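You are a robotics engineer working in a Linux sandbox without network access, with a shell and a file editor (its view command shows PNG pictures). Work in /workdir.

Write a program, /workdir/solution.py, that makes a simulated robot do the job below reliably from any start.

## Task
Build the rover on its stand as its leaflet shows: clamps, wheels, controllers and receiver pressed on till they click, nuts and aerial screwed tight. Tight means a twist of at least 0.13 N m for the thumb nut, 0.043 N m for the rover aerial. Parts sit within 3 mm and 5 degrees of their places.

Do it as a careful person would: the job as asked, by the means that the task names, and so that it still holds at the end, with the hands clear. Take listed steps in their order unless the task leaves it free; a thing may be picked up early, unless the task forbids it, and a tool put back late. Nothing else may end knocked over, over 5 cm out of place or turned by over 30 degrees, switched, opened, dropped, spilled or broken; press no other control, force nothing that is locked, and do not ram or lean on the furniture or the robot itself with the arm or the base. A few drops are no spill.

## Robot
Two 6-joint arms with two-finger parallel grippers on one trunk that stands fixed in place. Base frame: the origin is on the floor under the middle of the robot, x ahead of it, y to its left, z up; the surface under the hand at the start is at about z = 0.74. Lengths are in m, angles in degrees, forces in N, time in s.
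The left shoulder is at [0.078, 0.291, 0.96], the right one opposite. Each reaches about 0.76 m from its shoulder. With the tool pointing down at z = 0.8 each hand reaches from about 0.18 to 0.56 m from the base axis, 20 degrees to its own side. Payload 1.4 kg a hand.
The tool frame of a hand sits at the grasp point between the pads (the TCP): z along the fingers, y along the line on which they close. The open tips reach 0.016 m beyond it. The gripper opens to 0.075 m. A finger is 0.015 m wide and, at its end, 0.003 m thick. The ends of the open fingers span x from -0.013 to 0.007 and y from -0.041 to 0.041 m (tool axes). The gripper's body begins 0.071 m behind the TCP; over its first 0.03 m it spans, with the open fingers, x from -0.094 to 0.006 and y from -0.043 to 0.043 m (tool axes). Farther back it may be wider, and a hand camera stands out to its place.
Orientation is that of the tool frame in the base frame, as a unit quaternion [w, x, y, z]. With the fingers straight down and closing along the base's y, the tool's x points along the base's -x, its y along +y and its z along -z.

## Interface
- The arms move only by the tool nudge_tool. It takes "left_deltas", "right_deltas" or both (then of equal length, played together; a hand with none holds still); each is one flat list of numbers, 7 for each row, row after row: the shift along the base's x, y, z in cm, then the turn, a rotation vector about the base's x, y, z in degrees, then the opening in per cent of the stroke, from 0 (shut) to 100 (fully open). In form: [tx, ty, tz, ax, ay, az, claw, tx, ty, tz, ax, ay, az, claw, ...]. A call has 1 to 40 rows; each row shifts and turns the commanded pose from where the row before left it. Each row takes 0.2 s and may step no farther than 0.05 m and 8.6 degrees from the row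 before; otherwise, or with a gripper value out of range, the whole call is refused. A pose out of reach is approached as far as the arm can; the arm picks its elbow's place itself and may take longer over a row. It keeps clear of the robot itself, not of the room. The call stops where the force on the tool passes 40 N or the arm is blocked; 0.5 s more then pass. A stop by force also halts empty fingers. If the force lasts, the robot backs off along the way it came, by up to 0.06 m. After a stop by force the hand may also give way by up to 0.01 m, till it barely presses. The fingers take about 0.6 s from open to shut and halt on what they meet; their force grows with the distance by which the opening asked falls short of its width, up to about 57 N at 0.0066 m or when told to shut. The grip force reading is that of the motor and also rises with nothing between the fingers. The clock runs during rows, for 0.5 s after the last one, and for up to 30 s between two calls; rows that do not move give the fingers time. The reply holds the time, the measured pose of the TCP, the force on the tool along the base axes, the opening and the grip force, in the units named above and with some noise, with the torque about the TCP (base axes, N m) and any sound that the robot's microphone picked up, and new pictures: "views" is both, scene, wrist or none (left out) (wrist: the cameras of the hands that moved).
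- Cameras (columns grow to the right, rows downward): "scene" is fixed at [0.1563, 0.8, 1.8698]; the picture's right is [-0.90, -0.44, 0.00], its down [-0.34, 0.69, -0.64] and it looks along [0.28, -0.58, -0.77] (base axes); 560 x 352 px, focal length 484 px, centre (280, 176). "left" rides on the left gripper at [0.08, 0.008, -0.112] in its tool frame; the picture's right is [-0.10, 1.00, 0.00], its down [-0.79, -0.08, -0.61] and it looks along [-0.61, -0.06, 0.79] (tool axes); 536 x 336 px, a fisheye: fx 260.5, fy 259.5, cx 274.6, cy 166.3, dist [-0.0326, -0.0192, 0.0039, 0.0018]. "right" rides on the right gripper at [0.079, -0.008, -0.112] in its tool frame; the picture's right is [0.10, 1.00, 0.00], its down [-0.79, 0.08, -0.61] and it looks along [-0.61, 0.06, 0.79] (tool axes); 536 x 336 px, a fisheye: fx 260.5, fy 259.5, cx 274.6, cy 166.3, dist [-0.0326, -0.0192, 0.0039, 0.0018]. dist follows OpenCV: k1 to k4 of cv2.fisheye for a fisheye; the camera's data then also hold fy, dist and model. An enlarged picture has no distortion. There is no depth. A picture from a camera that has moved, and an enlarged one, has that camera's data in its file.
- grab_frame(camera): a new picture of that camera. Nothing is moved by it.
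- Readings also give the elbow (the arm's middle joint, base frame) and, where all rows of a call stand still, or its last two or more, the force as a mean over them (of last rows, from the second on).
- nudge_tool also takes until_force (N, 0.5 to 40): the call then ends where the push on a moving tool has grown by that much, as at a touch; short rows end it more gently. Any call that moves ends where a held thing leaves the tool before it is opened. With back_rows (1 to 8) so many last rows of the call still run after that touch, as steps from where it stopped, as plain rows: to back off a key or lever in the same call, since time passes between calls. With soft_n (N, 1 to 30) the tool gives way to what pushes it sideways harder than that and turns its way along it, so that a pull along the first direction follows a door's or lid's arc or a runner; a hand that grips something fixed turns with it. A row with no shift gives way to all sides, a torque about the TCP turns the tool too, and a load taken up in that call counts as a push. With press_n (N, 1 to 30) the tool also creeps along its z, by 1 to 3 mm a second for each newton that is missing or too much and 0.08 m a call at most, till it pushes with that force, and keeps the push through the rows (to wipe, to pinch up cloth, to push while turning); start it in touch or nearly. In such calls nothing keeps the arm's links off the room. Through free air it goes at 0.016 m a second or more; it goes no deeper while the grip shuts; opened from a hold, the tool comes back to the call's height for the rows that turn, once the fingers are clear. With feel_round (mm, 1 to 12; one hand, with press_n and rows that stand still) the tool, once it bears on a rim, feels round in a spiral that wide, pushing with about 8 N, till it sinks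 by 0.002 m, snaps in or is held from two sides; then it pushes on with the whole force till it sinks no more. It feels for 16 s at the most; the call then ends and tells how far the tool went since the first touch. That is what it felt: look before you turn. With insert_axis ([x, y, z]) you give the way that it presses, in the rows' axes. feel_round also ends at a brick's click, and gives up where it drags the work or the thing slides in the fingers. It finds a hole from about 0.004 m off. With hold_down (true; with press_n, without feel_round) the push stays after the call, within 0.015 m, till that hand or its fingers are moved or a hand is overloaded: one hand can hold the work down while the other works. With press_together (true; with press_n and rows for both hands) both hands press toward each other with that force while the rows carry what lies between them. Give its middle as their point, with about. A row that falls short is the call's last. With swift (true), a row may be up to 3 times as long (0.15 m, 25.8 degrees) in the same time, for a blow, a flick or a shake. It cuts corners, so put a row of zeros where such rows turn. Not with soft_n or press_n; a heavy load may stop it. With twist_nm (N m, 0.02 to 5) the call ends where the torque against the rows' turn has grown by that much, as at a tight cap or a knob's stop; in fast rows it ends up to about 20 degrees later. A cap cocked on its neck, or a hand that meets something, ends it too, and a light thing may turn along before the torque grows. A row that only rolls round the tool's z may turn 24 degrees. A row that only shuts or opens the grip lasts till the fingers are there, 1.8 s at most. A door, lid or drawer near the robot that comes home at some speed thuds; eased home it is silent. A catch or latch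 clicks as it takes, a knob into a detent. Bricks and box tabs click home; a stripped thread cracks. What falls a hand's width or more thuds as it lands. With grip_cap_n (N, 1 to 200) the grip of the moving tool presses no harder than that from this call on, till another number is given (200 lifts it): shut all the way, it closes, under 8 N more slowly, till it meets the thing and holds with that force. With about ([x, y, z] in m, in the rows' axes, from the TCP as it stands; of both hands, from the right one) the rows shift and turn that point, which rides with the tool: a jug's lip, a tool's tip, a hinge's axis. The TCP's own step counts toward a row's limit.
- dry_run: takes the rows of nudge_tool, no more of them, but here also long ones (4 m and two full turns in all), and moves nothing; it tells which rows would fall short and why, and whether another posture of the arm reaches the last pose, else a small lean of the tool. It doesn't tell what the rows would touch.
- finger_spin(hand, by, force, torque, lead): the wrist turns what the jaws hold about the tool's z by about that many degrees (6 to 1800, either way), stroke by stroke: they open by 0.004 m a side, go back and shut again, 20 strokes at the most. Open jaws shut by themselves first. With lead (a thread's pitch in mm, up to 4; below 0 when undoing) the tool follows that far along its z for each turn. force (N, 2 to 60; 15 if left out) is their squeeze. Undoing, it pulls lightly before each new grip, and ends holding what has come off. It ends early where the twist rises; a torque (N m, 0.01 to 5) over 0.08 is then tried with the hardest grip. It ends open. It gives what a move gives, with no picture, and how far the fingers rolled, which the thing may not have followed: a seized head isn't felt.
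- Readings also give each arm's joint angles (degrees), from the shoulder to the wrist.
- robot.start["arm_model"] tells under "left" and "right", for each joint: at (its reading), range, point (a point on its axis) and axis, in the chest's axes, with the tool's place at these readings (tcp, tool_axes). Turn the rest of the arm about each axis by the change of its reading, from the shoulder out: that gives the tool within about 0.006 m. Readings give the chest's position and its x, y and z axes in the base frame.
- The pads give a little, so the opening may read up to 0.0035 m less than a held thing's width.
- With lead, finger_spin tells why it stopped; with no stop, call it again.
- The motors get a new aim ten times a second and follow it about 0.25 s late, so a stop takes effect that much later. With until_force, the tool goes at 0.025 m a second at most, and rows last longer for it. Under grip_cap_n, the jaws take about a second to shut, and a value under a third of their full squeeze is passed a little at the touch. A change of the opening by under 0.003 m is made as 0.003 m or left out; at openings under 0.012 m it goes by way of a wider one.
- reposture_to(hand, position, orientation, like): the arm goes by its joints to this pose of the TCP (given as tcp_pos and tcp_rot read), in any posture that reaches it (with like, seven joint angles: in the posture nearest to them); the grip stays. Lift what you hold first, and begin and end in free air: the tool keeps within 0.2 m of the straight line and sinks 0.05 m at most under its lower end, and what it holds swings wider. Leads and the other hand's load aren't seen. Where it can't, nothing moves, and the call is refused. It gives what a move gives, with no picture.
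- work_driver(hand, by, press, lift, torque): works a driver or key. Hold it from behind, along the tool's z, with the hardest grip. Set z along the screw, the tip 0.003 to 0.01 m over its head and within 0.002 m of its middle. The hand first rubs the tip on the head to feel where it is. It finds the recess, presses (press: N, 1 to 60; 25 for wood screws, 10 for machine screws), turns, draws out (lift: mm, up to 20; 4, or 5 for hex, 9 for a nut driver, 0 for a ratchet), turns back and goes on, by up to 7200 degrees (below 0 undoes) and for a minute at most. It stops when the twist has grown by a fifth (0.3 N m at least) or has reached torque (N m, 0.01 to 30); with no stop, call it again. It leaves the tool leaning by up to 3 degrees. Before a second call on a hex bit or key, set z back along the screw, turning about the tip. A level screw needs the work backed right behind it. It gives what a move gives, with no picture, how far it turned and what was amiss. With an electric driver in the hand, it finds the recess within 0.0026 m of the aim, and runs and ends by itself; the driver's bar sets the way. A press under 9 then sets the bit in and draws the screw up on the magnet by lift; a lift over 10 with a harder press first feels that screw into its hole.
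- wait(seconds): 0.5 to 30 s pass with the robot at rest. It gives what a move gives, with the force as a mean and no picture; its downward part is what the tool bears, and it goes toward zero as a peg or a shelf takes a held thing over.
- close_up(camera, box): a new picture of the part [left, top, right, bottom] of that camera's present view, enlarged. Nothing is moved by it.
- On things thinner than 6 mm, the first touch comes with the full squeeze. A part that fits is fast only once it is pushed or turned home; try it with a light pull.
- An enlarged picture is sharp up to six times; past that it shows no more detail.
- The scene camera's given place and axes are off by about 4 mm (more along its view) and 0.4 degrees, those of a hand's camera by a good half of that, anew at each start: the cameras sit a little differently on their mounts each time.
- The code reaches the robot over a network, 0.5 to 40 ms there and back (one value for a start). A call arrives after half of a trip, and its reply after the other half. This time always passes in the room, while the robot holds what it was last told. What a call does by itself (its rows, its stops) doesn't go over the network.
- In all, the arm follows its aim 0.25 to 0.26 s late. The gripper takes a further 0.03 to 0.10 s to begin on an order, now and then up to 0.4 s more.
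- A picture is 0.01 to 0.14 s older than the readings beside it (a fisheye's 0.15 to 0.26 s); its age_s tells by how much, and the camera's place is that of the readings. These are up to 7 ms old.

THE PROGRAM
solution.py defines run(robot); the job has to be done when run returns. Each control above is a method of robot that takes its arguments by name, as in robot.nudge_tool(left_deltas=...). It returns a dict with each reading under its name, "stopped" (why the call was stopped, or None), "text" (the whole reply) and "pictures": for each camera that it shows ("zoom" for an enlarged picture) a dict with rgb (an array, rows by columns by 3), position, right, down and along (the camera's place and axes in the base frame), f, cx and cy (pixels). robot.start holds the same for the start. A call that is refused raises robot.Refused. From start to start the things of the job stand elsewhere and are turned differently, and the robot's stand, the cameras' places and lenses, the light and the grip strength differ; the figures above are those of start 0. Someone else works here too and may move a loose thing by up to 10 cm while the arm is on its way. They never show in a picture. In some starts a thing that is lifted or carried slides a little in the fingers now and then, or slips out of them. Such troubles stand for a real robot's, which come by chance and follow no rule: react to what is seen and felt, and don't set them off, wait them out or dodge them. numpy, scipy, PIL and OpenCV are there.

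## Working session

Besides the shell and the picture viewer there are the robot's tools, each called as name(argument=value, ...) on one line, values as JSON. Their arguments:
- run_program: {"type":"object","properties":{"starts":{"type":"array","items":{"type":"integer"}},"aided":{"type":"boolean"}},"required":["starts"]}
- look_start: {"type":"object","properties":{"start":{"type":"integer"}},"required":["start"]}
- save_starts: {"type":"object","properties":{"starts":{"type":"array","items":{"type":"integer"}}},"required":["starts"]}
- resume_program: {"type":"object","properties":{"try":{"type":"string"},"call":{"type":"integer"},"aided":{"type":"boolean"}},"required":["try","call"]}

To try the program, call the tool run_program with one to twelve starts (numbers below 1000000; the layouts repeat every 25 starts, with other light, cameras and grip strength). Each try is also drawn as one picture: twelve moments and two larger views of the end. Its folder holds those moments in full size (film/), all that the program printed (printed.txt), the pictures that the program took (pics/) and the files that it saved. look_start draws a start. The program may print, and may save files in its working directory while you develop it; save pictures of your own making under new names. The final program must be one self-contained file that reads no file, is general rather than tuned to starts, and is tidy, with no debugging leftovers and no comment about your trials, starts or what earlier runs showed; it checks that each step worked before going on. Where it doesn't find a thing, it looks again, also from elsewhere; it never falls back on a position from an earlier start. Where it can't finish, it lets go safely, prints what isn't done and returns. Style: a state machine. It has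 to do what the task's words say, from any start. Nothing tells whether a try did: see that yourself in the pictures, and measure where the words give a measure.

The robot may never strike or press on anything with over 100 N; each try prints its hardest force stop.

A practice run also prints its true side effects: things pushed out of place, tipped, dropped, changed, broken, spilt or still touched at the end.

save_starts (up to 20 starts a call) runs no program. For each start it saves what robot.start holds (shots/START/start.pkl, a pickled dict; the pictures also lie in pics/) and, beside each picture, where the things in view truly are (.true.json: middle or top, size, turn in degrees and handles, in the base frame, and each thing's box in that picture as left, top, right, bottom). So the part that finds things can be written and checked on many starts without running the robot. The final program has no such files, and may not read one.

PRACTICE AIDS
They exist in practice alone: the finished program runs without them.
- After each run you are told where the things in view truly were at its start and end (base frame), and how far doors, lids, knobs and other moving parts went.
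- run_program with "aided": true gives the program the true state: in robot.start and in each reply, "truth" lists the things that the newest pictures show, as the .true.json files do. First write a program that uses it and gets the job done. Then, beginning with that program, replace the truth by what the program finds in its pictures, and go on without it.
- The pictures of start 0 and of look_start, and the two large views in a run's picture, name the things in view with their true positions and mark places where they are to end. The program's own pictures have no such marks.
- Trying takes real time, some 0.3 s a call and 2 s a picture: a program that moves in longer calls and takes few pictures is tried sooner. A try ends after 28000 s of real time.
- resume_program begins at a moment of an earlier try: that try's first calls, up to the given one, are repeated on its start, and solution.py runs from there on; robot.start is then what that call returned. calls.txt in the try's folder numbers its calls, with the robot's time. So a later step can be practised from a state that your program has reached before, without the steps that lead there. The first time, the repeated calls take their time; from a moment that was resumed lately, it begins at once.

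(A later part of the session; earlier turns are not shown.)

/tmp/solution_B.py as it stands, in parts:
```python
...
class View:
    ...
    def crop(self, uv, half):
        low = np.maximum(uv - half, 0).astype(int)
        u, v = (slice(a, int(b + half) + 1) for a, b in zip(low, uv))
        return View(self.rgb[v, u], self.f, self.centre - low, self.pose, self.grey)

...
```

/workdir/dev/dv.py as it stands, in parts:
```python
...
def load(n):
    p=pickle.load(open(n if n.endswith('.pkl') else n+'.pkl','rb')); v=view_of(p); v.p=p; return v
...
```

run_program(starts=[300,301,302,303,304,305,306,307,308,309,310,311])

```text
start 300: the program ran to its end; ended at 2239 s after 1363 calls; force stops 0; side effects: none; picture: runs/038_start300/film.png
truly, at the start (base frame, m): gear motor middle [0.42, 0.017, 0.75], turned 115.0 degrees; gear motor middle [0.437, -0.166, 0.75], turned 77.0 degrees; gear motor middle [0.495, 0.072, 0.75], turned 111.0 degrees; gear motor middle [0.53, -0.283, 0.75], turned 72.0 degrees; rover battery middle [0.337, 0.133, 0.749], turned 116.0 degrees; rover deck middle [0.735, -0.522, 0.747], turned -112.0 degrees; rover wheel middle [0.557, 0.202, 0.772], turned 106.0 degrees; rover wheel middle [0.552, -0.353, 0.772], turned 105.0 degrees; rover wheel middle [0.564, 0.254, 0.772], turned 106.0 degrees; rover wheel middle [0.552, -0.405, 0.772], turned 105.0 degrees; motor clamp middle [0.69, 0.186, 0.753], turned 155.0 degrees; thumb nut middle [0.476, 0.163, 0.746], turned -152.0 degrees; motor clamp middle [0.687, -0.171, 0.748], turned -167.0 degrees; thumb nut middle [0.356, -0.375, 0.746], turned -65.0 degrees; motor controller middle [0.705, -0.297, 0.748], turned -41.0 degrees; motor controller middle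 [0.63, 0.076, 0.748], turned 177.0 degrees
truly, at the end (base frame, m): gear motor middle [0.539, -0.112, 0.783], turned -90.0 degrees; gear motor middle [0.663, -0.109, 0.783], turned 90.0 degrees; gear motor middle [0.537, -0.042, 0.783], turned 93.0 degrees; gear motor middle [0.661, -0.039, 0.783], turned 2.0 degrees; rover battery middle [0.6, -0.075, 0.782], turned 91.0 degrees; rover deck middle [0.6, -0.075, 0.813], turned -88.0 degrees; rover wheel middle [0.66, -0.01, 0.783], turned -180.0 degrees; rover wheel middle [0.54, -0.14, 0.783], turned 2.0 degrees; rover wheel middle [0.536, -0.013, 0.783], turned -179.0 degrees; rover wheel middle [0.664, -0.137, 0.783], turned 2.0 degrees; motor clamp middle [0.538, -0.076, 0.792], turned 89.0 degrees; thumb nut middle [0.643, -0.074, 0.815], turned 160.0 degrees; motor clamp middle [0.662, -0.074, 0.792], turned 91.0 degrees; thumb nut middle [0.556, -0.076, 0.815], turned -107.0 degrees; motor controller middle [0.584, -0.076, 0.818], turned 90.0 degrees; motor controller middle [0.616, -0.075, 0.818], turned 92.0 degrees
The motor is in its place.
The motor is in its place.
The motor is in its place.
The motor is in its place.
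The clamp is in its place.
The clamp is in its place.
The wheel is in its place.
The wheel is in its place.
The wheel is in its place.
The wheel is in its place.
The battery is in its place.
The deck is in its place.
The nut is in its place.
The nut is in its place.
The controller is in its place.
The controller is in its place.
The receiver is in its place.
The aerial is in its place.
The rover is built.

start 301: the program ran to its end; ended at 2318 s after 1415 calls; force stops 0; side effects: none; picture: runs/038_start301/film.png
truly, at the start (base frame, m): gear motor middle [0.467, 0.073, 0.75], turned 119.0 degrees; gear motor middle [0.53, -0.193, 0.75], turned 94.0 degrees; gear motor middle [0.583, 0.169, 0.75], turned 126.0 degrees; gear motor middle [0.686, -0.209, 0.75], turned 80.0 degrees; rover battery middle [0.449, -0.057, 0.749], turned 16.0 degrees; rover deck middle [0.64, -0.509, 0.747], turned 143.0 degrees; rover wheel middle [0.54, 0.243, 0.772], turned 113.0 degrees; rover wheel middle [0.53, -0.311, 0.772], turned 115.0 degrees; rover wheel middle [0.54, 0.295, 0.772], turned 113.0 degrees; rover wheel middle [0.538, -0.362, 0.772], turned 115.0 degrees; motor clamp middle [0.743, 0.216, 0.748], turned -43.0 degrees; thumb nut middle [0.425, 0.236, 0.746], turned 87.0 degrees; motor clamp middle [0.436, -0.195, 0.748], turned -36.0 degrees; thumb nut middle [0.611, -0.23, 0.746], turned 81.0 degrees; motor controller middle [0.53, -0.122, 0.748], turned 26.0 degrees; motor controller middle [0.353, -0.164, 0.748], turned 24.0 degrees
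truly, at the end (base frame, m): gear motor middle [0.662, 0.01, 0.783], turned 93.0 degrees; gear motor middle [0.538, -0.06, 0.783], turned 88.0 degrees; gear motor middle [0.538, 0.01, 0.783], turned 93.0 degrees; gear motor middle [0.662, -0.059, 0.783], turned 87.0 degrees; rover battery middle [0.6, -0.025, 0.782], turned 91.0 degrees; rover deck middle [0.599, -0.025, 0.813], turned -90.0 degrees; rover wheel middle [0.662, 0.039, 0.783], turned 179.0 degrees; rover wheel middle [0.538, -0.088, 0.783], turned 1.0 degrees; rover wheel middle [0.537, 0.038, 0.783], turned 180.0 degrees; rover wheel middle [0.662, -0.087, 0.783], turned 1.0 degrees; motor clamp middle [0.538, -0.025, 0.792], turned 90.0 degrees; thumb nut middle [0.556, -0.025, 0.815], turned -15.0 degrees; motor clamp middle [0.662, -0.024, 0.793], turned 90.0 degrees; thumb nut middle [0.643, -0.024, 0.815], turned 131.0 degrees; motor controller middle [0.583, -0.025, 0.818], turned 90.0 degrees; motor controller middle [0.615, -0.025, 0.818], turned 91.0 degrees
The motor is in its place.
The motor is in its place.
The motor is in its place.
The motor is in its place.
The clamp is in its place.
The clamp is in its place.
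The wheel is in its place.
The wheel is in its place.
The wheel is in its place.
The wheel is in its place.
The battery is in its place.
The deck is in its place.
The nut is in its place.
The nut is in its place.
The controller is in its place.
The controller is in its place.
The receiver is in its place.
The aerial is in its place.
The rover is built.

start 302: the program ran to its end; ended at 2130 s after 1311 calls; force stops 0; side effects: none; picture: runs/038_start302/film.png
truly, at the start (base frame, m): gear motor middle [0.478, 0.09, 0.75], turned 60.0 degrees; gear motor middle [0.463, -0.251, 0.75], turned 81.0 degrees; gear motor middle [0.532, 0.097, 0.75], turned 98.0 degrees; gear motor middle [0.627, -0.216, 0.75], turned 100.0 degrees; rover battery middle [0.474, -0.019, 0.749], turned 60.0 degrees; rover deck middle [0.738, -0.524, 0.747], turned -142.0 degrees; rover wheel middle [0.514, 0.189, 0.772], turned 112.0 degrees; rover wheel middle [0.528, -0.326, 0.772], turned 106.0 degrees; rover wheel middle [0.516, 0.241, 0.772], turned 112.0 degrees; rover wheel middle [0.529, -0.378, 0.772], turned 106.0 degrees; motor clamp middle [0.331, 0.207, 0.748], turned -106.0 degrees; thumb nut middle [0.459, 0.425, 0.746], turned 83.0 degrees; motor clamp middle [0.543, -0.228, 0.748], turned 136.0 degrees; thumb nut middle [0.422, -0.401, 0.746], turned -178.0 degrees; motor controller middle [0.672, 0.099, 0.748], turned 136.0 degrees; motor controller middle [0.709, -0.278, 0.748], turned -32.0 degrees
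truly, at the end (base frame, m): gear motor middle [0.539, -0.111, 0.783], turned -180.0 degrees; gear motor middle [0.538, -0.041, 0.783], turned -91.0 degrees; gear motor middle [0.662, -0.04, 0.783], turned 89.0 degrees; gear motor middle [0.663, -0.11, 0.783], turned 92.0 degrees; rover battery middle [0.601, -0.076, 0.782], turned 90.0 degrees; rover deck middle [0.601, -0.076, 0.813], turned -90.0 degrees; rover wheel middle [0.662, -0.012, 0.783], turned 180.0 degrees; rover wheel middle [0.539, -0.139, 0.783], turned 2.0 degrees; rover wheel middle [0.538, -0.013, 0.783], turned -179.0 degrees; rover wheel middle [0.663, -0.138, 0.783], turned 1.0 degrees; motor clamp middle [0.663, -0.075, 0.792], turned 90.0 degrees; thumb nut middle [0.557, -0.076, 0.815], turned -35.0 degrees; motor clamp middle [0.539, -0.076, 0.792], turned 90.0 degrees; thumb nut middle [0.644, -0.075, 0.815], turned 149.0 degrees; motor controller middle [0.617, -0.076, 0.818], turned 90.0 degrees; motor controller middle [0.585, -0.076, 0.818], turned 90.0 degrees
The motor is in its place.
The motor is in its place.
The motor is in its place.
The motor is in its place.
The clamp is in its place.
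The clamp is in its place.
The wheel is in its place.
The wheel is in its place.
The wheel is in its place.
The wheel is in its place.
The battery is in its place.
The deck is in its place.
The nut is in its place.
The nut is in its place.
The controller is in its place.
The controller is in its place.
The receiver is in its place.
The aerial is in its place.
The rover is built.

start 303: the program ran to its end; ended at 1999 s after 1130 calls; force stops 0; side effects: none; picture: runs/038_start303/film.png
truly, at the start (base frame, m): gear motor middle [0.349, 0.1, 0.75], turned 85.0 degrees; gear motor middle [0.387, -0.129, 0.75], turned 82.0 degrees; gear motor middle [0.531, 0.198, 0.75], turned 92.0 degrees; gear motor middle [0.47, -0.152, 0.75], turned 60.0 degrees; rover battery middle [0.444, -0.048, 0.749], turned -179.0 degrees; rover deck middle [0.492, -0.45, 0.747], turned -154.0 degrees; rover wheel middle [0.617, 0.195, 0.772], turned 136.0 degrees; rover wheel middle [0.483, -0.232, 0.772], turned 104.0 degrees; rover wheel middle [0.597, 0.243, 0.772], turned 136.0 degrees; rover wheel middle [0.48, -0.284, 0.772], turned 104.0 degrees; motor clamp middle [0.442, 0.224, 0.748], turned -145.0 degrees; thumb nut middle [0.412, 0.044, 0.746], turned 41.0 degrees; motor clamp middle [0.579, -0.237, 0.753], turned 98.0 degrees; thumb nut middle [0.671, -0.315, 0.746], turned 86.0 degrees; motor controller middle [0.644, -0.144, 0.748], turned 145.0 degrees; motor controller middle [0.48, 0.115, 0.748], turned -38.0 degrees
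truly, at the end (base frame, m): gear motor middle [0.489, 0.061, 0.783], turned 88.0 degrees; gear motor middle [0.488, -0.009, 0.783], turned 90.0 degrees; gear motor middle [0.613, 0.058, 0.783], turned 88.0 degrees; gear motor middle [0.612, -0.011, 0.783], turned 90.0 degrees; rover battery middle [0.551, 0.025, 0.782], turned 89.0 degrees; rover deck middle [0.549, 0.024, 0.813], turned -92.0 degrees; rover wheel middle [0.49, 0.089, 0.783], turned 178.0 degrees; rover wheel middle [0.611, -0.039, 0.783], turned 178.0 degrees; rover wheel middle [0.614, 0.087, 0.783], turned 179.0 degrees; rover wheel middle [0.487, -0.037, 0.783], turned -1.0 degrees; motor clamp middle [0.488, 0.026, 0.792], turned 88.0 degrees; thumb nut middle [0.507, 0.026, 0.815], turned -13.0 degrees; motor clamp middle [0.612, 0.024, 0.792], turned 88.0 degrees; thumb nut middle [0.594, 0.024, 0.815], turned 110.0 degrees; motor controller middle [0.533, 0.025, 0.818], turned 88.0 degrees; motor controller middle [0.565, 0.024, 0.818], turned 88.0 degrees
The motor is in its place.
The motor is in its place.
The motor is in its place.
The motor is in its place.
The clamp is in its place.
The clamp is in its place.
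The wheel is in its place.
The wheel is in its place.
The wheel is in its place.
The wheel is in its place.
The battery is in its place.
The deck is in its place.
The nut is in its place.
The nut is in its place.
The controller is in its place.
The controller is in its place.
The receiver is in its place.
The aerial is in its place.
The rover is built.

start 304: the program ran to its end; ended at 2144 s after 1280 calls; force stops 3, the hardest at 40 N; side effects: none; picture: runs/038_start304/film.png
truly, at the start (base frame, m): gear motor middle [0.424, 0.116, 0.75], turned 88.0 degrees; gear motor middle [0.574, -0.158, 0.75], turned 83.0 degrees; gear motor middle [0.517, 0.161, 0.75], turned 107.0 degrees; gear motor middle [0.507, -0.172, 0.75], turned 63.0 degrees; rover battery middle [0.622, 0.163, 0.749], turned 60.0 degrees; rover deck middle [0.585, -0.388, 0.747], turned -97.0 degrees; rover wheel middle [0.507, 0.292, 0.772], turned 116.0 degrees; rover wheel middle [0.495, -0.257, 0.772], turned 105.0 degrees; rover wheel middle [0.504, 0.344, 0.772], turned 116.0 degrees; rover wheel middle [0.494, -0.309, 0.772], turned 105.0 degrees; motor clamp middle [0.72, 0.424, 0.748], turned -152.0 degrees; thumb nut middle [0.359, 0.347, 0.746], turned -83.0 degrees; motor clamp middle [0.319, -0.202, 0.748], turned 87.0 degrees; thumb nut middle [0.561, -0.507, 0.746], turned -117.0 degrees; motor controller middle [0.371, -0.354, 0.748], turned 104.0 degrees; motor controller middle [0.659, -0.18, 0.748], turned 118.0 degrees
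truly, at the end (base frame, m): gear motor middle [0.613, 0.059, 0.783], turned 90.0 degrees; gear motor middle [0.612, -0.011, 0.783], turned 87.0 degrees; gear motor middle [0.489, 0.061, 0.783], turned 90.0 degrees; gear motor middle [0.488, -0.008, 0.783], turned 88.0 degrees; rover battery middle [0.55, 0.025, 0.782], turned 89.0 degrees; rover deck middle [0.549, 0.025, 0.813], turned -92.0 degrees; rover wheel middle [0.613, 0.088, 0.783], turned 176.0 degrees; rover wheel middle [0.611, -0.039, 0.783], turned -1.0 degrees; rover wheel middle [0.489, 0.09, 0.783], turned 179.0 degrees; rover wheel middle [0.487, -0.037, 0.783], turned 0.0 degrees; motor clamp middle [0.488, 0.026, 0.792], turned 90.0 degrees; thumb nut middle [0.507, 0.026, 0.815], turned 149.0 degrees; motor clamp middle [0.612, 0.024, 0.792], turned 89.0 degrees; thumb nut middle [0.594, 0.024, 0.815], turned 18.0 degrees; motor controller middle [0.533, 0.025, 0.818], turned -92.0 degrees; motor controller middle [0.565, 0.024, 0.818], turned 89.0 degrees
The motor is in its place.
Setback: the right arm stopped in row 2 (right hand): the force on the tool passed its limit at 40 N (the readings are from after the stop); the commanded pose is now the measured one
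Setback: the right arm stopped in row 3 (right hand): the force on the tool passed its limit at 40 N (the readings are from after the stop); the commanded pose is now the measured one
Setback: the motor sits badly in the fingers
The motor is in its place.
The motor is in its place.
The motor is in its place.
The clamp is in its place.
The clamp is in its place.
The wheel is in its place.
The wheel is in its place.
The wheel is in its place.
The wheel is in its place.
The battery is in its place.
The deck is in its place.
The nut is in its place.
The nut is in its place.
The controller is in its place.
The controller is in its place.
The receiver is in its place.
The aerial is in its place.
The rover is built.

start 305: the program ran to its end; ended at 2061 s after 1193 calls; force stops 0; side effects: none; picture: runs/038_start305/film.png
truly, at the start (base frame, m): gear motor middle [0.455, -0.025, 0.75], turned 87.0 degrees; gear motor middle [0.35, -0.228, 0.75], turned 117.0 degrees; gear motor middle [0.523, 0.0, 0.75], turned 75.0 degrees; gear motor middle [0.568, -0.366, 0.75], turned 120.0 degrees; rover battery middle [0.393, -0.072, 0.749], turned -159.0 degrees; rover deck middle [0.432, -0.662, 0.747], turned -30.0 degrees; rover wheel middle [0.478, 0.083, 0.772], turned 111.0 degrees; rover wheel middle [0.542, -0.442, 0.772], turned 97.0 degrees; rover wheel middle [0.48, 0.135, 0.772], turned 111.0 degrees; rover wheel middle [0.534, -0.494, 0.772], turned 97.0 degrees; motor clamp middle [0.67, 0.104, 0.748], turned -85.0 degrees; thumb nut middle [0.579, -0.052, 0.746], turned 51.0 degrees; motor clamp middle [0.659, -0.315, 0.748], turned -163.0 degrees; thumb nut middle [0.455, -0.334, 0.746], turned 85.0 degrees; motor controller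 middle [0.448, -0.499, 0.748], turned -179.0 degrees; motor controller middle [0.589, -0.268, 0.748], turned -103.0 degrees
truly, at the end (base frame, m): gear motor middle [0.611, -0.138, 0.783], turned 92.0 degrees; gear motor middle [0.613, -0.208, 0.783], turned 91.0 degrees; gear motor middle [0.487, -0.141, 0.783], turned 93.0 degrees; gear motor middle [0.489, -0.211, 0.783], turned 90.0 degrees; rover battery middle [0.55, -0.175, 0.782], turned 91.0 degrees; rover deck middle [0.549, -0.176, 0.813], turned -89.0 degrees; rover wheel middle [0.611, -0.11, 0.783], turned -179.0 degrees; rover wheel middle [0.614, -0.237, 0.783], turned 17.0 degrees; rover wheel middle [0.487, -0.113, 0.783], turned -179.0 degrees; rover wheel middle [0.49, -0.24, 0.783], turned 5.0 degrees; motor clamp middle [0.488, -0.176, 0.792], turned 91.0 degrees; thumb nut middle [0.507, -0.176, 0.815], turned 69.0 degrees; motor clamp middle [0.612, -0.174, 0.792], turned 91.0 degrees; thumb nut middle [0.594, -0.174, 0.815], turned 32.0 degrees; motor controller middle [0.533, -0.176, 0.818], turned -89.0 degrees; motor controller middle [0.565, -0.175, 0.818], turned -89.0 degrees
The motor is in its place.
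The motor is in its place.
The motor is in its place.
The motor is in its place.
The clamp is in its place.
The clamp is in its place.
The wheel is in its place.
The wheel is in its place.
The wheel is in its place.
The wheel is in its place.
The battery is in its place.
The deck is in its place.
The nut is in its place.
The nut is in its place.
The controller is in its place.
The controller is in its place.
The receiver is in its place.
The aerial is in its place.
The rover is built.

start 306: the program ran to its end; ended at 1963 s after 1085 calls; force stops 0; side effects: none; picture: runs/038_start306/film.png
truly, at the start (base frame, m): gear motor middle [0.351, -0.107, 0.75], turned 74.0 degrees; gear motor middle [0.472, -0.299, 0.75], turned 98.0 degrees; gear motor middle [0.458, -0.051, 0.75], turned 127.0 degrees; gear motor middle [0.575, -0.363, 0.75], turned 84.0 degrees; rover battery middle [0.346, 0.23, 0.749], turned 137.0 degrees; rover deck middle [0.627, -0.612, 0.747], turned -95.0 degrees; rover wheel middle [0.49, 0.093, 0.772], turned 113.0 degrees; rover wheel middle [0.547, -0.445, 0.772], turned 101.0 degrees; rover wheel middle [0.49, 0.145, 0.772], turned 113.0 degrees; rover wheel middle [0.543, -0.497, 0.772], turned 101.0 degrees; motor clamp middle [0.58, -0.071, 0.748], turned -179.0 degrees; thumb nut middle [0.52, 0.008, 0.746], turned -119.0 degrees; motor clamp middle [0.667, -0.226, 0.748], turned 107.0 degrees; thumb nut middle [0.305, -0.379, 0.746], turned 132.0 degrees; motor controller middle [0.403, -0.424, 0.748], turned 4.0 degrees; motor controller middle [0.398, -0.28, 0.748], turned 135.0 degrees
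truly, at the end (base frame, m): gear motor middle [0.612, -0.209, 0.783], turned -90.0 degrees; gear motor middle [0.613, -0.139, 0.783], turned -90.0 degrees; gear motor middle [0.489, -0.139, 0.783], turned 90.0 degrees; gear motor middle [0.488, -0.209, 0.783], turned 90.0 degrees; rover battery middle [0.55, -0.175, 0.782], turned 90.0 degrees; rover deck middle [0.55, -0.174, 0.813], turned -89.0 degrees; rover wheel middle [0.613, -0.111, 0.783], turned 173.0 degrees; rover wheel middle [0.612, -0.238, 0.783], turned 179.0 degrees; rover wheel middle [0.489, -0.111, 0.783], turned 179.0 degrees; rover wheel middle [0.488, -0.237, 0.783], turned 174.0 degrees; motor clamp middle [0.613, -0.174, 0.792], turned 90.0 degrees; thumb nut middle [0.594, -0.174, 0.815], turned -158.0 degrees; motor clamp middle [0.489, -0.174, 0.792], turned 91.0 degrees; thumb nut middle [0.507, -0.174, 0.815], turned -136.0 degrees; motor controller middle [0.566, -0.174, 0.818], turned 92.0 degrees; motor controller middle [0.534, -0.175, 0.818], turned 91.0 degrees
The motor is in its place.
The motor is in its place.
The motor is in its place.
The motor is in its place.
The clamp is in its place.
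The clamp is in its place.
The wheel is in its place.
The wheel is in its place.
The wheel is in its place.
The wheel is in its place.
The battery is in its place.
The deck is in its place.
The nut is in its place.
The nut is in its place.
The controller is in its place.
The controller is in its place.
The receiver is in its place.
The aerial is in its place.
The rover is built.

start 307: the program ran to its end; ended at 1777 s after 1034 calls; force stops 0; side effects: none; picture: runs/038_start307/film.png
truly, at the start (base frame, m): gear motor middle [0.308, -0.025, 0.75], turned 72.0 degrees; gear motor middle [0.292, -0.3, 0.75], turned 124.0 degrees; gear motor middle [0.427, -0.009, 0.75], turned 112.0 degrees; gear motor middle [0.454, -0.349, 0.75], turned 92.0 degrees; rover battery middle [0.503, -0.269, 0.749], turned 90.0 degrees; rover deck middle [0.481, -0.652, 0.747], turned -74.0 degrees; rover wheel middle [0.478, 0.083, 0.772], turned 117.0 degrees; rover wheel middle [0.498, -0.493, 0.772], turned 130.0 degrees; rover wheel middle [0.475, 0.135, 0.772], turned 117.0 degrees; rover wheel middle [0.52, -0.54, 0.772], turned 130.0 degrees; motor clamp middle [0.658, 0.218, 0.748], turned -39.0 degrees; thumb nut middle [0.548, 0.264, 0.746], turned 97.0 degrees; motor clamp middle [0.351, -0.39, 0.748], turned -75.0 degrees; thumb nut middle [0.54, -0.345, 0.746], turned -42.0 degrees; motor controller middle [0.422, -0.281, 0.748], turned -155.0 degrees; motor controller middle [0.514, -0.051, 0.748], turned 70.0 degrees
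truly, at the end (base frame, m): gear motor middle [0.438, -0.209, 0.783], turned -91.0 degrees; gear motor middle [0.438, -0.14, 0.783], turned -90.0 degrees; gear motor middle [0.563, -0.141, 0.783], turned 90.0 degrees; gear motor middle [0.562, -0.211, 0.783], turned 88.0 degrees; rover battery middle [0.5, -0.175, 0.782], turned 89.0 degrees; rover deck middle [0.501, -0.176, 0.813], turned -91.0 degrees; rover wheel middle [0.563, -0.112, 0.783], turned 179.0 degrees; rover wheel middle [0.561, -0.239, 0.783], turned 17.0 degrees; rover wheel middle [0.439, -0.111, 0.783], turned 1.0 degrees; rover wheel middle [0.437, -0.237, 0.783], turned 0.0 degrees; motor clamp middle [0.438, -0.174, 0.792], turned 89.0 degrees; thumb nut middle [0.457, -0.175, 0.815], turned -31.0 degrees; motor clamp middle [0.562, -0.176, 0.792], turned 89.0 degrees; thumb nut middle [0.544, -0.176, 0.815], turned -37.0 degrees; motor controller middle [0.517, -0.176, 0.818], turned 90.0 degrees; motor controller middle [0.485, -0.176, 0.818], turned 90.0 degrees
The motor is in its place.
The motor is in its place.
The motor is in its place.
The motor is in its place.
The clamp is in its place.
The clamp is in its place.
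The wheel is in its place.
The wheel is in its place.
The wheel is in its place.
The wheel is in its place.
The battery is in its place.
The deck is in its place.
The nut is in its place.
The nut is in its place.
The controller is in its place.
The controller is in its place.
The receiver is in its place.
The aerial is in its place.
The rover is built.

start 308: the program ran to its end; ended at 2157 s after 1258 calls; force stops 0; side effects: none; picture: runs/038_start308/film.png
truly, at the start (base frame, m): gear motor middle [0.518, 0.025, 0.75], turned 62.0 degrees; gear motor middle [0.523, -0.301, 0.75], turned 94.0 degrees; gear motor middle [0.67, 0.026, 0.75], turned 120.0 degrees; gear motor middle [0.575, -0.267, 0.75], turned 111.0 degrees; rover battery middle [0.687, -0.279, 0.749], turned 83.0 degrees; rover deck middle [0.452, -0.57, 0.747], turned 51.0 degrees; rover wheel middle [0.561, 0.156, 0.772], turned 115.0 degrees; rover wheel middle [0.548, -0.389, 0.772], turned 108.0 degrees; rover wheel middle [0.559, 0.208, 0.772], turned 115.0 degrees; rover wheel middle [0.549, -0.441, 0.772], turned 108.0 degrees; motor clamp middle [0.41, -0.12, 0.748], turned 1.0 degrees; thumb nut middle [0.351, 0.201, 0.746], turned -54.0 degrees; motor clamp middle [0.426, -0.299, 0.748], turned 177.0 degrees; thumb nut middle [0.42, -0.393, 0.746], turned -179.0 degrees; motor controller middle [0.485, -0.214, 0.748], turned 143.0 degrees; motor controller middle [0.735, -0.099, 0.748], turned -59.0 degrees
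truly, at the end (base frame, m): gear motor middle [0.539, -0.089, 0.783], turned 91.0 degrees; gear motor middle [0.663, -0.092, 0.783], turned -1.0 degrees; gear motor middle [0.537, -0.159, 0.783], turned 179.0 degrees; gear motor middle [0.661, -0.161, 0.783], turned 86.0 degrees; rover battery middle [0.6, -0.125, 0.782], turned 89.0 degrees; rover deck middle [0.599, -0.126, 0.813], turned -91.0 degrees; rover wheel middle [0.664, -0.063, 0.783], turned 178.0 degrees; rover wheel middle [0.537, -0.187, 0.783], turned 179.0 degrees; rover wheel middle [0.54, -0.061, 0.783], turned 177.0 degrees; rover wheel middle [0.66, -0.19, 0.783], turned 143.0 degrees; motor clamp middle [0.662, -0.126, 0.793], turned 89.0 degrees; thumb nut middle [0.556, -0.124, 0.815], turned -132.0 degrees; motor clamp middle [0.538, -0.124, 0.792], turned 89.0 degrees; thumb nut middle [0.643, -0.126, 0.815], turned 136.0 degrees; motor controller middle [0.615, -0.126, 0.818], turned 89.0 degrees; motor controller middle [0.583, -0.125, 0.818], turned -91.0 degrees
The motor is in its place.
The motor is in its place.
The motor is in its place.
The motor is in its place.
The clamp is in its place.
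The clamp is in its place.
The wheel is in its place.
The wheel is in its place.
The wheel is in its place.
The wheel is in its place.
The battery is in its place.
The deck is in its place.
The nut is in its place.
The nut is in its place.
The controller is in its place.
The controller is in its place.
The receiver is in its place.
The aerial is in its place.
The rover is built.

start 309: the program ran to its end; ended at 2065 s after 1210 calls; force stops 0; side effects: none; picture: runs/038_start309/film.png
truly, at the start (base frame, m): gear motor middle [0.512, 0.066, 0.75], turned 104.0 degrees; gear motor middle [0.641, -0.304, 0.75], turned 53.0 degrees; gear motor middle [0.611, 0.0, 0.75], turned 63.0 degrees; gear motor middle [0.548, -0.253, 0.75], turned 113.0 degrees; rover battery middle [0.742, -0.037, 0.749], turned -6.0 degrees; rover deck middle [0.49, -0.519, 0.747], turned -88.0 degrees; rover wheel middle [0.519, 0.139, 0.772], turned 111.0 degrees; rover wheel middle [0.531, -0.374, 0.772], turned 104.0 degrees; rover wheel middle [0.521, 0.191, 0.772], turned 111.0 degrees; rover wheel middle [0.529, -0.426, 0.772], turned 104.0 degrees; motor clamp middle [0.432, 0.205, 0.748], turned -91.0 degrees; thumb nut middle [0.493, 0.271, 0.746], turned -95.0 degrees; motor clamp middle [0.441, -0.309, 0.748], turned 61.0 degrees; thumb nut middle [0.572, -0.604, 0.746], turned -49.0 degrees; motor controller middle [0.734, 0.074, 0.748], turned -112.0 degrees; motor controller middle [0.463, -0.114, 0.748], turned 112.0 degrees
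truly, at the end (base frame, m): gear motor middle [0.663, -0.09, 0.783], turned 88.0 degrees; gear motor middle [0.663, -0.16, 0.783], turned 91.0 degrees; gear motor middle [0.538, -0.159, 0.783], turned -180.0 degrees; gear motor middle [0.539, -0.09, 0.783], turned -92.0 degrees; rover battery middle [0.601, -0.124, 0.782], turned -90.0 degrees; rover deck middle [0.601, -0.124, 0.813], turned -90.0 degrees; rover wheel middle [0.663, -0.061, 0.783], turned 1.0 degrees; rover wheel middle [0.538, -0.187, 0.783], turned 0.0 degrees; rover wheel middle [0.539, -0.061, 0.783], turned 179.0 degrees; rover wheel middle [0.663, -0.188, 0.783], turned 1.0 degrees; motor clamp middle [0.539, -0.124, 0.792], turned 90.0 degrees; thumb nut middle [0.557, -0.124, 0.815], turned 166.0 degrees; motor clamp middle [0.663, -0.124, 0.792], turned 90.0 degrees; thumb nut middle [0.644, -0.124, 0.815], turned 39.0 degrees; motor controller middle [0.585, -0.124, 0.818], turned 89.0 degrees; motor controller middle [0.617, -0.124, 0.818], turned 89.0 degrees
The motor is in its place.
The motor is in its place.
Setback: the right arm stopped in row 5 (right hand): the held thing left the tool; the commanded pose is now the measured one
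The motor is in its place.
The motor is in its place.
The clamp is in its place.
The clamp is in its place.
The wheel is in its place.
The wheel is in its place.
The wheel is in its place.
The wheel is in its place.
The battery is in its place.
The deck is in its place.
The nut is in its place.
The nut is in its place.
The controller is in its place.
The controller is in its place.
The receiver is in its place.
The aerial is in its place.
The rover is built.

start 310: the program ran to its end; ended at 1989 s after 1189 calls; force stops 0; side effects: none; picture: runs/038_start310/film.png
truly, at the start (base frame, m): gear motor middle [0.348, -0.01, 0.75], turned 67.0 degrees; gear motor middle [0.603, -0.195, 0.75], turned 88.0 degrees; gear motor middle [0.607, 0.101, 0.75], turned 127.0 degrees; gear motor middle [0.513, -0.234, 0.75], turned 62.0 degrees; rover battery middle [0.763, 0.188, 0.749], turned -165.0 degrees; rover deck middle [0.553, -0.531, 0.747], turned -79.0 degrees; rover wheel middle [0.509, 0.178, 0.772], turned 122.0 degrees; rover wheel middle [0.422, -0.379, 0.772], turned 100.0 degrees; rover wheel middle [0.501, 0.23, 0.772], turned 122.0 degrees; rover wheel middle [0.417, -0.43, 0.772], turned 100.0 degrees; motor clamp middle [0.314, 0.199, 0.748], turned -114.0 degrees; thumb nut middle [0.457, 0.331, 0.746], turned 162.0 degrees; motor clamp middle [0.679, -0.154, 0.748], turned -105.0 degrees; thumb nut middle [0.582, -0.295, 0.746], turned 167.0 degrees; motor controller middle [0.387, -0.135, 0.748], turned -58.0 degrees; motor controller middle [0.449, -0.176, 0.748], turned 114.0 degrees
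truly, at the end (base frame, m): gear motor middle [0.612, -0.039, 0.783], turned 91.0 degrees; gear motor middle [0.613, -0.109, 0.783], turned 90.0 degrees; gear motor middle [0.488, -0.041, 0.783], turned 91.0 degrees; gear motor middle [0.489, -0.111, 0.783], turned 90.0 degrees; rover battery middle [0.55, -0.075, 0.782], turned 91.0 degrees; rover deck middle [0.55, -0.075, 0.813], turned -90.0 degrees; rover wheel middle [0.612, -0.011, 0.783], turned -180.0 degrees; rover wheel middle [0.489, -0.139, 0.783], turned 1.0 degrees; rover wheel middle [0.488, -0.012, 0.783], turned 180.0 degrees; rover wheel middle [0.613, -0.137, 0.783], turned 11.0 degrees; motor clamp middle [0.612, -0.075, 0.792], turned 90.0 degrees; thumb nut middle [0.507, -0.076, 0.815], turned 43.0 degrees; motor clamp middle [0.488, -0.076, 0.792], turned 91.0 degrees; thumb nut middle [0.594, -0.075, 0.815], turned 161.0 degrees; motor controller middle [0.534, -0.075, 0.818], turned -90.0 degrees; motor controller middle [0.566, -0.075, 0.818], turned 90.0 degrees
The motor is in its place.
The motor is in its place.
The motor is in its place.
The motor is in its place.
The clamp is in its place.
The clamp is in its place.
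The wheel is in its place.
The wheel is in its place.
The wheel is in its place.
The wheel is in its place.
The battery is in its place.
The deck is in its place.
The nut is in its place.
The nut is in its place.
The controller is in its place.
The controller is in its place.
The receiver is in its place.
The aerial is in its place.
The rover is built.

start 311: the program ran to its end; ended at 1917 s after 1081 calls; force stops 0; side effects: none; picture: runs/038_start311/film.png
truly, at the start (base frame, m): gear motor middle [0.58, -0.001, 0.75], turned 106.0 degrees; gear motor middle [0.37, -0.25, 0.75], turned 102.0 degrees; gear motor middle [0.516, 0.018, 0.75], turned 91.0 degrees; gear motor middle [0.471, -0.354, 0.75], turned 106.0 degrees; rover battery middle [0.375, -0.019, 0.749], turned 36.0 degrees; rover deck middle [0.625, -0.665, 0.747], turned -138.0 degrees; rover wheel middle [0.51, 0.091, 0.772], turned 123.0 degrees; rover wheel middle [0.485, -0.434, 0.772], turned 109.0 degrees; rover wheel middle [0.501, 0.142, 0.772], turned 123.0 degrees; rover wheel middle [0.487, -0.486, 0.772], turned 109.0 degrees; motor clamp middle [0.413, 0.209, 0.748], turned -147.0 degrees; thumb nut middle [0.482, -0.076, 0.746], turned 48.0 degrees; motor clamp middle [0.595, -0.31, 0.748], turned -68.0 degrees; thumb nut middle [0.663, -0.463, 0.746], turned 170.0 degrees; motor controller middle [0.435, -0.237, 0.748], turned 119.0 degrees; motor controller middle [0.317, -0.42, 0.748], turned -145.0 degrees
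truly, at the end (base frame, m): gear motor middle [0.489, -0.21, 0.783], turned -179.0 degrees; gear motor middle [0.612, -0.139, 0.783], turned 1.0 degrees; gear motor middle [0.488, -0.139, 0.783], turned 90.0 degrees; gear motor middle [0.613, -0.209, 0.783], turned 90.0 degrees; rover battery middle [0.55, -0.175, 0.782], turned -90.0 degrees; rover deck middle [0.55, -0.175, 0.813], turned -90.0 degrees; rover wheel middle [0.612, -0.111, 0.783], turned -180.0 degrees; rover wheel middle [0.489, -0.238, 0.783], turned 2.0 degrees; rover wheel middle [0.488, -0.111, 0.783], turned 179.0 degrees; rover wheel middle [0.613, -0.238, 0.783], turned 0.0 degrees; motor clamp middle [0.488, -0.175, 0.792], turned 90.0 degrees; thumb nut middle [0.594, -0.174, 0.815], turned -13.0 degrees; motor clamp middle [0.612, -0.174, 0.792], turned 90.0 degrees; thumb nut middle [0.507, -0.175, 0.815], turned 161.0 degrees; motor controller middle [0.566, -0.175, 0.818], turned 90.0 degrees; motor controller middle [0.534, -0.175, 0.818], turned -90.0 degrees
The motor is in its place.
The motor is in its place.
The motor is in its place.
The motor is in its place.
The clamp is in its place.
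The clamp is in its place.
The wheel is in its place.
The wheel is in its place.
The wheel is in its place.
The wheel is in its place.
The battery is in its place.
The deck is in its place.
The nut is in its place.
The nut is in its place.
The controller is in its place.
The controller is in its place.
Setback: the receiver sits badly in the fingers
The receiver is in its place.
The aerial is in its place.
The rover is built.
```

```bash
cd /workdir; ls runs/038_start300 runs/038_start300/film; ls runs/038_start300/pics | tail -8; tail -5 runs/038_start300/calls.txt | cut -c1-200
```

```text
runs/038_start300:
calls.txt
film
film.png
pics
printed.txt
solution.py

runs/038_start300/film:
00_0s.png
01_79s.png
02_150s.png
03_210s.png
04_338s.png
05_531s.png
06_817s.png
07_1060s.png
08_1308s.png
09_1533s.png
10_1891s.png
11_2239s.png
946_zoom.json
946_zoom.png
954_zoom.json
954_zoom.png
963_zoom.json
963_zoom.png
966_zoom.json
966_zoom.png
1359 2230.7 s nudge_tool
1360 2232.6 s nudge_tool
1361 2233.4 s nudge_tool
1362 2233.4 s close_up
1363 2239.2 s nudge_tool
```

View /workdir/runs/038_start304/film.png

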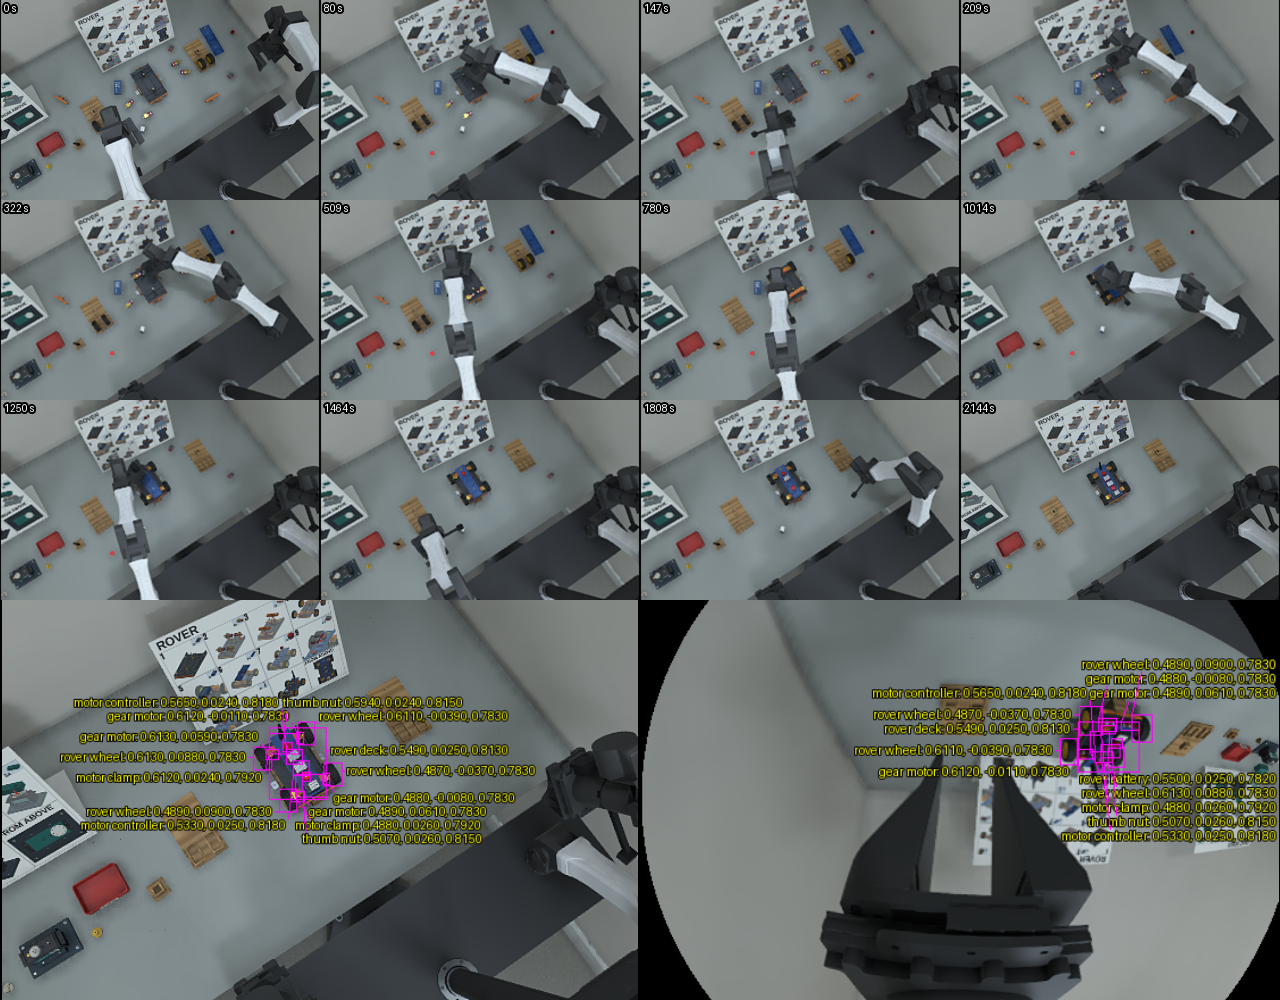

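```bash
cd /workdir; cat > /tmp/m.py <<'EOF'
import glob,re,sys
from PIL import Image,ImageDraw
runs=sorted(glob.glob(f'/workdir/runs/{sys.argv[1]}_start*'))
S=400
sheet=Image.new('RGB',(S*4,S*3))
for i,r in enumerate(runs):
    fs=sorted(glob.glob(r+'/pics/*_zoom.png'),key=lambda f:int(f.split('/')[-1].split('_')[0]))
    im=Image.open(fs[-1]).convert('RGB'); im.thumbnail((S,S)); im=im.resize((S,int(S*im.height/im.width)))
    ImageDraw.Draw(im).text((4,4),r[-3:]+' '+fs[-1].split('/')[-1],fill=(255,255,0))
    sheet.paste(im,(i%4*S,i//4*S))
sheet.save('/tmp/a.png')
EOF
python /tmp/m.py 038
```

```text
(no output)
```

View /tmp/a.png

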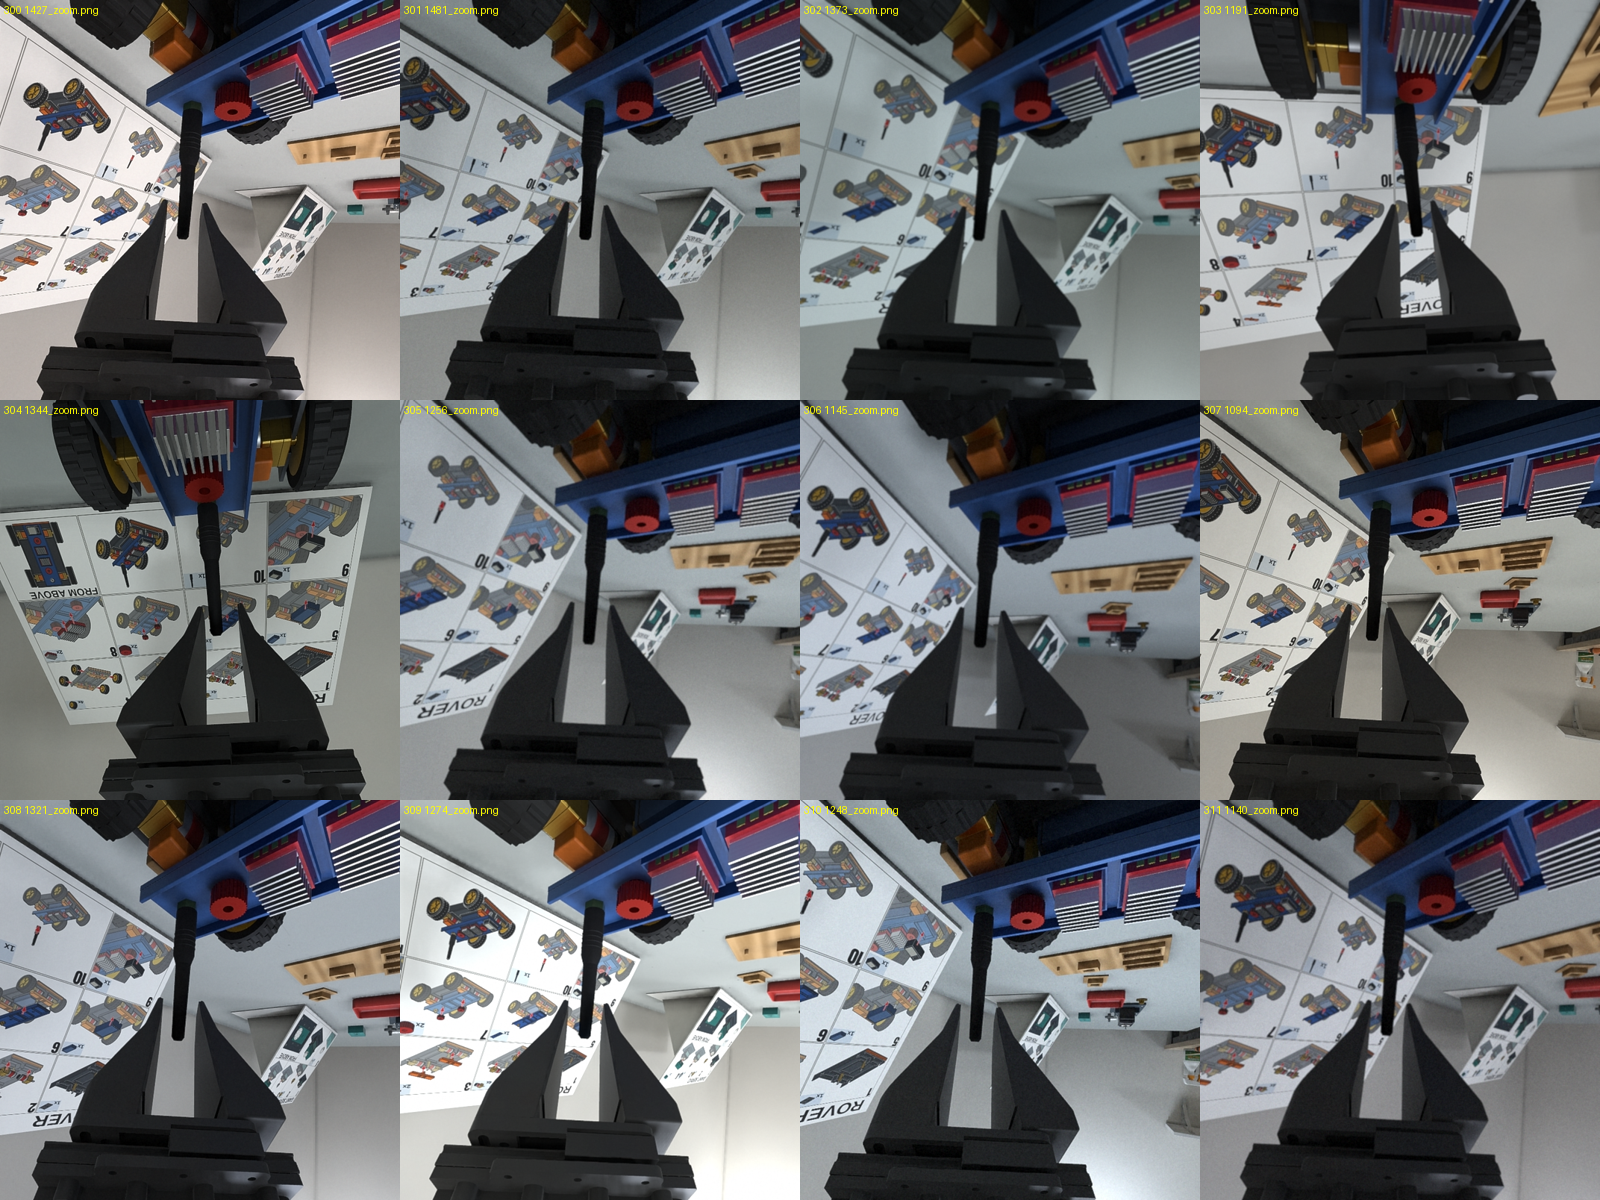

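```bash
cd /workdir; cat > /tmp/m2.py <<'EOF'
import glob,re,sys,json
import numpy as np
from PIL import Image,ImageDraw
runs=sorted(glob.glob(f'/workdir/runs/{sys.argv[1]}_start*'))
S=400
sheet=Image.new('RGB',(S*4,S*3))
ch=eval(sys.argv[2])
for i,r in enumerate(runs):
    fs=sorted(glob.glob(r+'/pics/*_zoom.png'),key=lambda f:int(f.split('/')[-1].split('_')[0]))
    p=np.array([ch[i][0]-0.0715,ch[i][1],0.817]); best=None
    for f in fs[::-1][:40]:
        d=json.load(open(f[:-4]+'.json')); im=Image.open(f)
        q=p-np.array(d['position']); z=q@np.array(d['along'])
        if z<0.03: continue
        u=d['cx']+d['f']*(q@np.array(d['right']))/z; v=d['cy']+d['f']*(q@np.array(d['down']))/z
        if abs(u/im.width-.5)<.2 and abs(v/im.height-.5)<.2 and z<0.3: best=(f,u,v,d['f']*0.05/z); break
    if not best: print('none',r); continue
    f,u,v,h=best
    im=Image.open(f).convert('RGB').crop((int(u-h),int(v-h),int(u+h),int(v+h))).resize((S,S))
    ImageDraw.Draw(im).text((4,4),r[-3:]+' '+f.split('/')[-1],fill=(255,255,0))
    sheet.paste(im,(i%4*S,i//4*S))
sheet.save('/tmp/a.png')
EOF
python /tmp/m2.py 038 "[(.6,-.075),(.6,-.025),(.6,-.075),(.55,.025),(.55,.025),(.55,-.175),(.55,-.175),(.5,-.175),(.6,-.125),(.6,-.125),(.55,-.075),(.55,-.175)]"; grep -E "stroke grip (50|28)|STATE (fasten|accept) 1[237]|MISFIT (nut|aerial)" runs/036_start111/log.txt | cut -c1-230 | tail -50
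```

```text
[603 1053s]    MISFIT nut [-0.27 -0.83  4.06] 0.35 0.86
[603 1053s] STATE fasten 12 nut
[674 1204s]    stroke grip 50 w 18.6 at [-0.26 -0.26  0.8 ] end 14 15 [-0.23  0.41 -0.   -0.37 -1.42  0.81] T [ 0.1   0.18 -0.01] None
[680 1215s]    stroke grip 50 w 18.1 at [-0.04 -0.82  0.51] end 14 15 [-0.11 -0.02  0.02 -0.77  0.53  0.64] T [0.17 0.23 0.03] None
[684 1225s]    stroke grip 50 w 18.6 at [-0.56 -0.3  -0.53] end 14 15 [-0.32 -0.1   0.04 -0.63 -0.83 -0.52] T [-0.08  0.19  0.05] None
[689 1236s]    stroke grip 50 w 18.1 at [ 0.37  1.4  -1.48] end 14 15 [-0.2  -0.2   0.29  0.17 -0.43 -2.  ] T [ 0.22 -0.21  0.08] None
[695 1246s]    stroke grip 50 w 18.6 at [-0.77 -1.65 -1.74] end 14 15 [-0.06  0.29  0.39 -1.55  0.28 -2.31] T [0.04 0.08 0.07] None
[699 1256s]    stroke grip 50 w 18.1 at [-0.52  0.07 -0.27] end 14 15 [-0.2  -0.09  0.13 -0.67 -0.02 -0.83] T [0.14 0.01 0.11] None
[703 1267s]    stroke grip 50 w 18.4 at [-0.68 -0.32 -0.14] end 10 15 [-0.62  0.13 -1.48 -0.79  0.31 -0.41] T [ 0.06  0.23 -0.04] stopped in row 11 (right hand): the torque grew by the amount asked; the commanded pose is now the m
[709 1274s]    stroke grip 50 w 18.1 at [-1.58 -1.9  -0.1 ] end 1 15 [ 0.2   0.35  3.53 -1.46 -2.47 -0.44] T [ 0.   -0.05 -0.04] stopped in row 3 (right hand): the torque grew by the amount asked; the commanded pose is now the mea
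[714 1279s]    MISFIT nut [ 0.36 -0.11 -0.01] 0.27 0.87
[714 1279s] STATE accept 12 nut
[749 1334s]    MISFIT nut [0.88 0.35 4.29] 0.19 0.87
[749 1334s] STATE fasten 13 nut
[805 1493s]    stroke grip 50 w 18.1 at [ 0.86 -0.5   0.26] end 20 21 [-0.23  0.03  0.17 -0.77 -1.   -0.36] T [-0.14  0.03  0.08] None
[811 1507s]    stroke grip 50 w 18.1 at [1.19 0.01 0.66] end 20 21 [-0.01  0.14 -0.07  0.17 -1.46  0.09] T [ 0.03 -0.2   0.06] None
[817 1520s]    stroke grip 50 w 18.1 at [ 0.66 -1.01  1.1 ] end 20 21 [-0.05  0.18  0.28 -0.61 -1.16  0.1 ] T [ 0.01 -0.17  0.02] None
[823 1531s]    stroke grip 50 w 18.1 at [ 1.09 -0.64  0.44] end 6 21 [ 0.12 -0.67 -1.61  0.32 -0.28  1.01] T [ 0.08  0.16 -0.01] stopped in row 7 (right hand): the torque grew by the amount asked; the commanded pose is now the mea
[829 1537s]    stroke grip 50 w 18.6 at [1.36 0.69 1.03] end 0 21 [ 0.56 -0.74 -3.26  0.94  0.54  0.92] T [ 0.16  0.02 -0.16] stopped in row 2 (right hand): the torque grew by the amount asked; the commanded pose is now the measur
[834 1542s]    MISFIT nut [ 1.13  0.71 -1.48] 0.85 0.85
[834 1542s] STATE accept 13 nut
[1025 1857s]    MISFIT aerial [0.56 0.07 2.64] 2.31 0.94
[1025 1857s] STATE fasten 17 aerial
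[1081 1962s]    stroke grip 28 w 11.6 at [-0.2  -1.29 -0.13] end 10 11 [ 0.17  0.29  0.11 -0.04 -0.88 -1.3 ] T [0.1  0.   0.08] None
[1085 1972s]    stroke grip 28 w 11.6 at [ 0.4   0.01 -0.23] end 10 11 [ 0.15 -0.18  0.43  0.53 -0.94 -1.18] T [0.06 0.18 0.02] None
[1090 1981s]    stroke grip 28 w 11.6 at [0.56 0.59 0.56] end 9 11 [-0.12 -0.03 -1.6   0.97 -0.57  0.14] T [ 0.06  0.06 -0.05] stopped in row 10 (right hand): the torque grew by the amount asked; the commanded pose is now the meas
[1095 1988s]    stroke grip 28 w 11.6 at [-0.24 -1.49  0.18] end 0 11 [ 0.25 -0.3  -1.78 -0.1  -1.19  0.65] T [ 0.04 -0.03 -0.05] stopped in row 2 (right hand): the torque grew by the amount asked; the commanded pose is now the me
[1100 1992s]    MISFIT aerial [ 0.21  0.22 -0.52] 0.14 0.95
[1100 1992s] STATE accept 17 aerial
```

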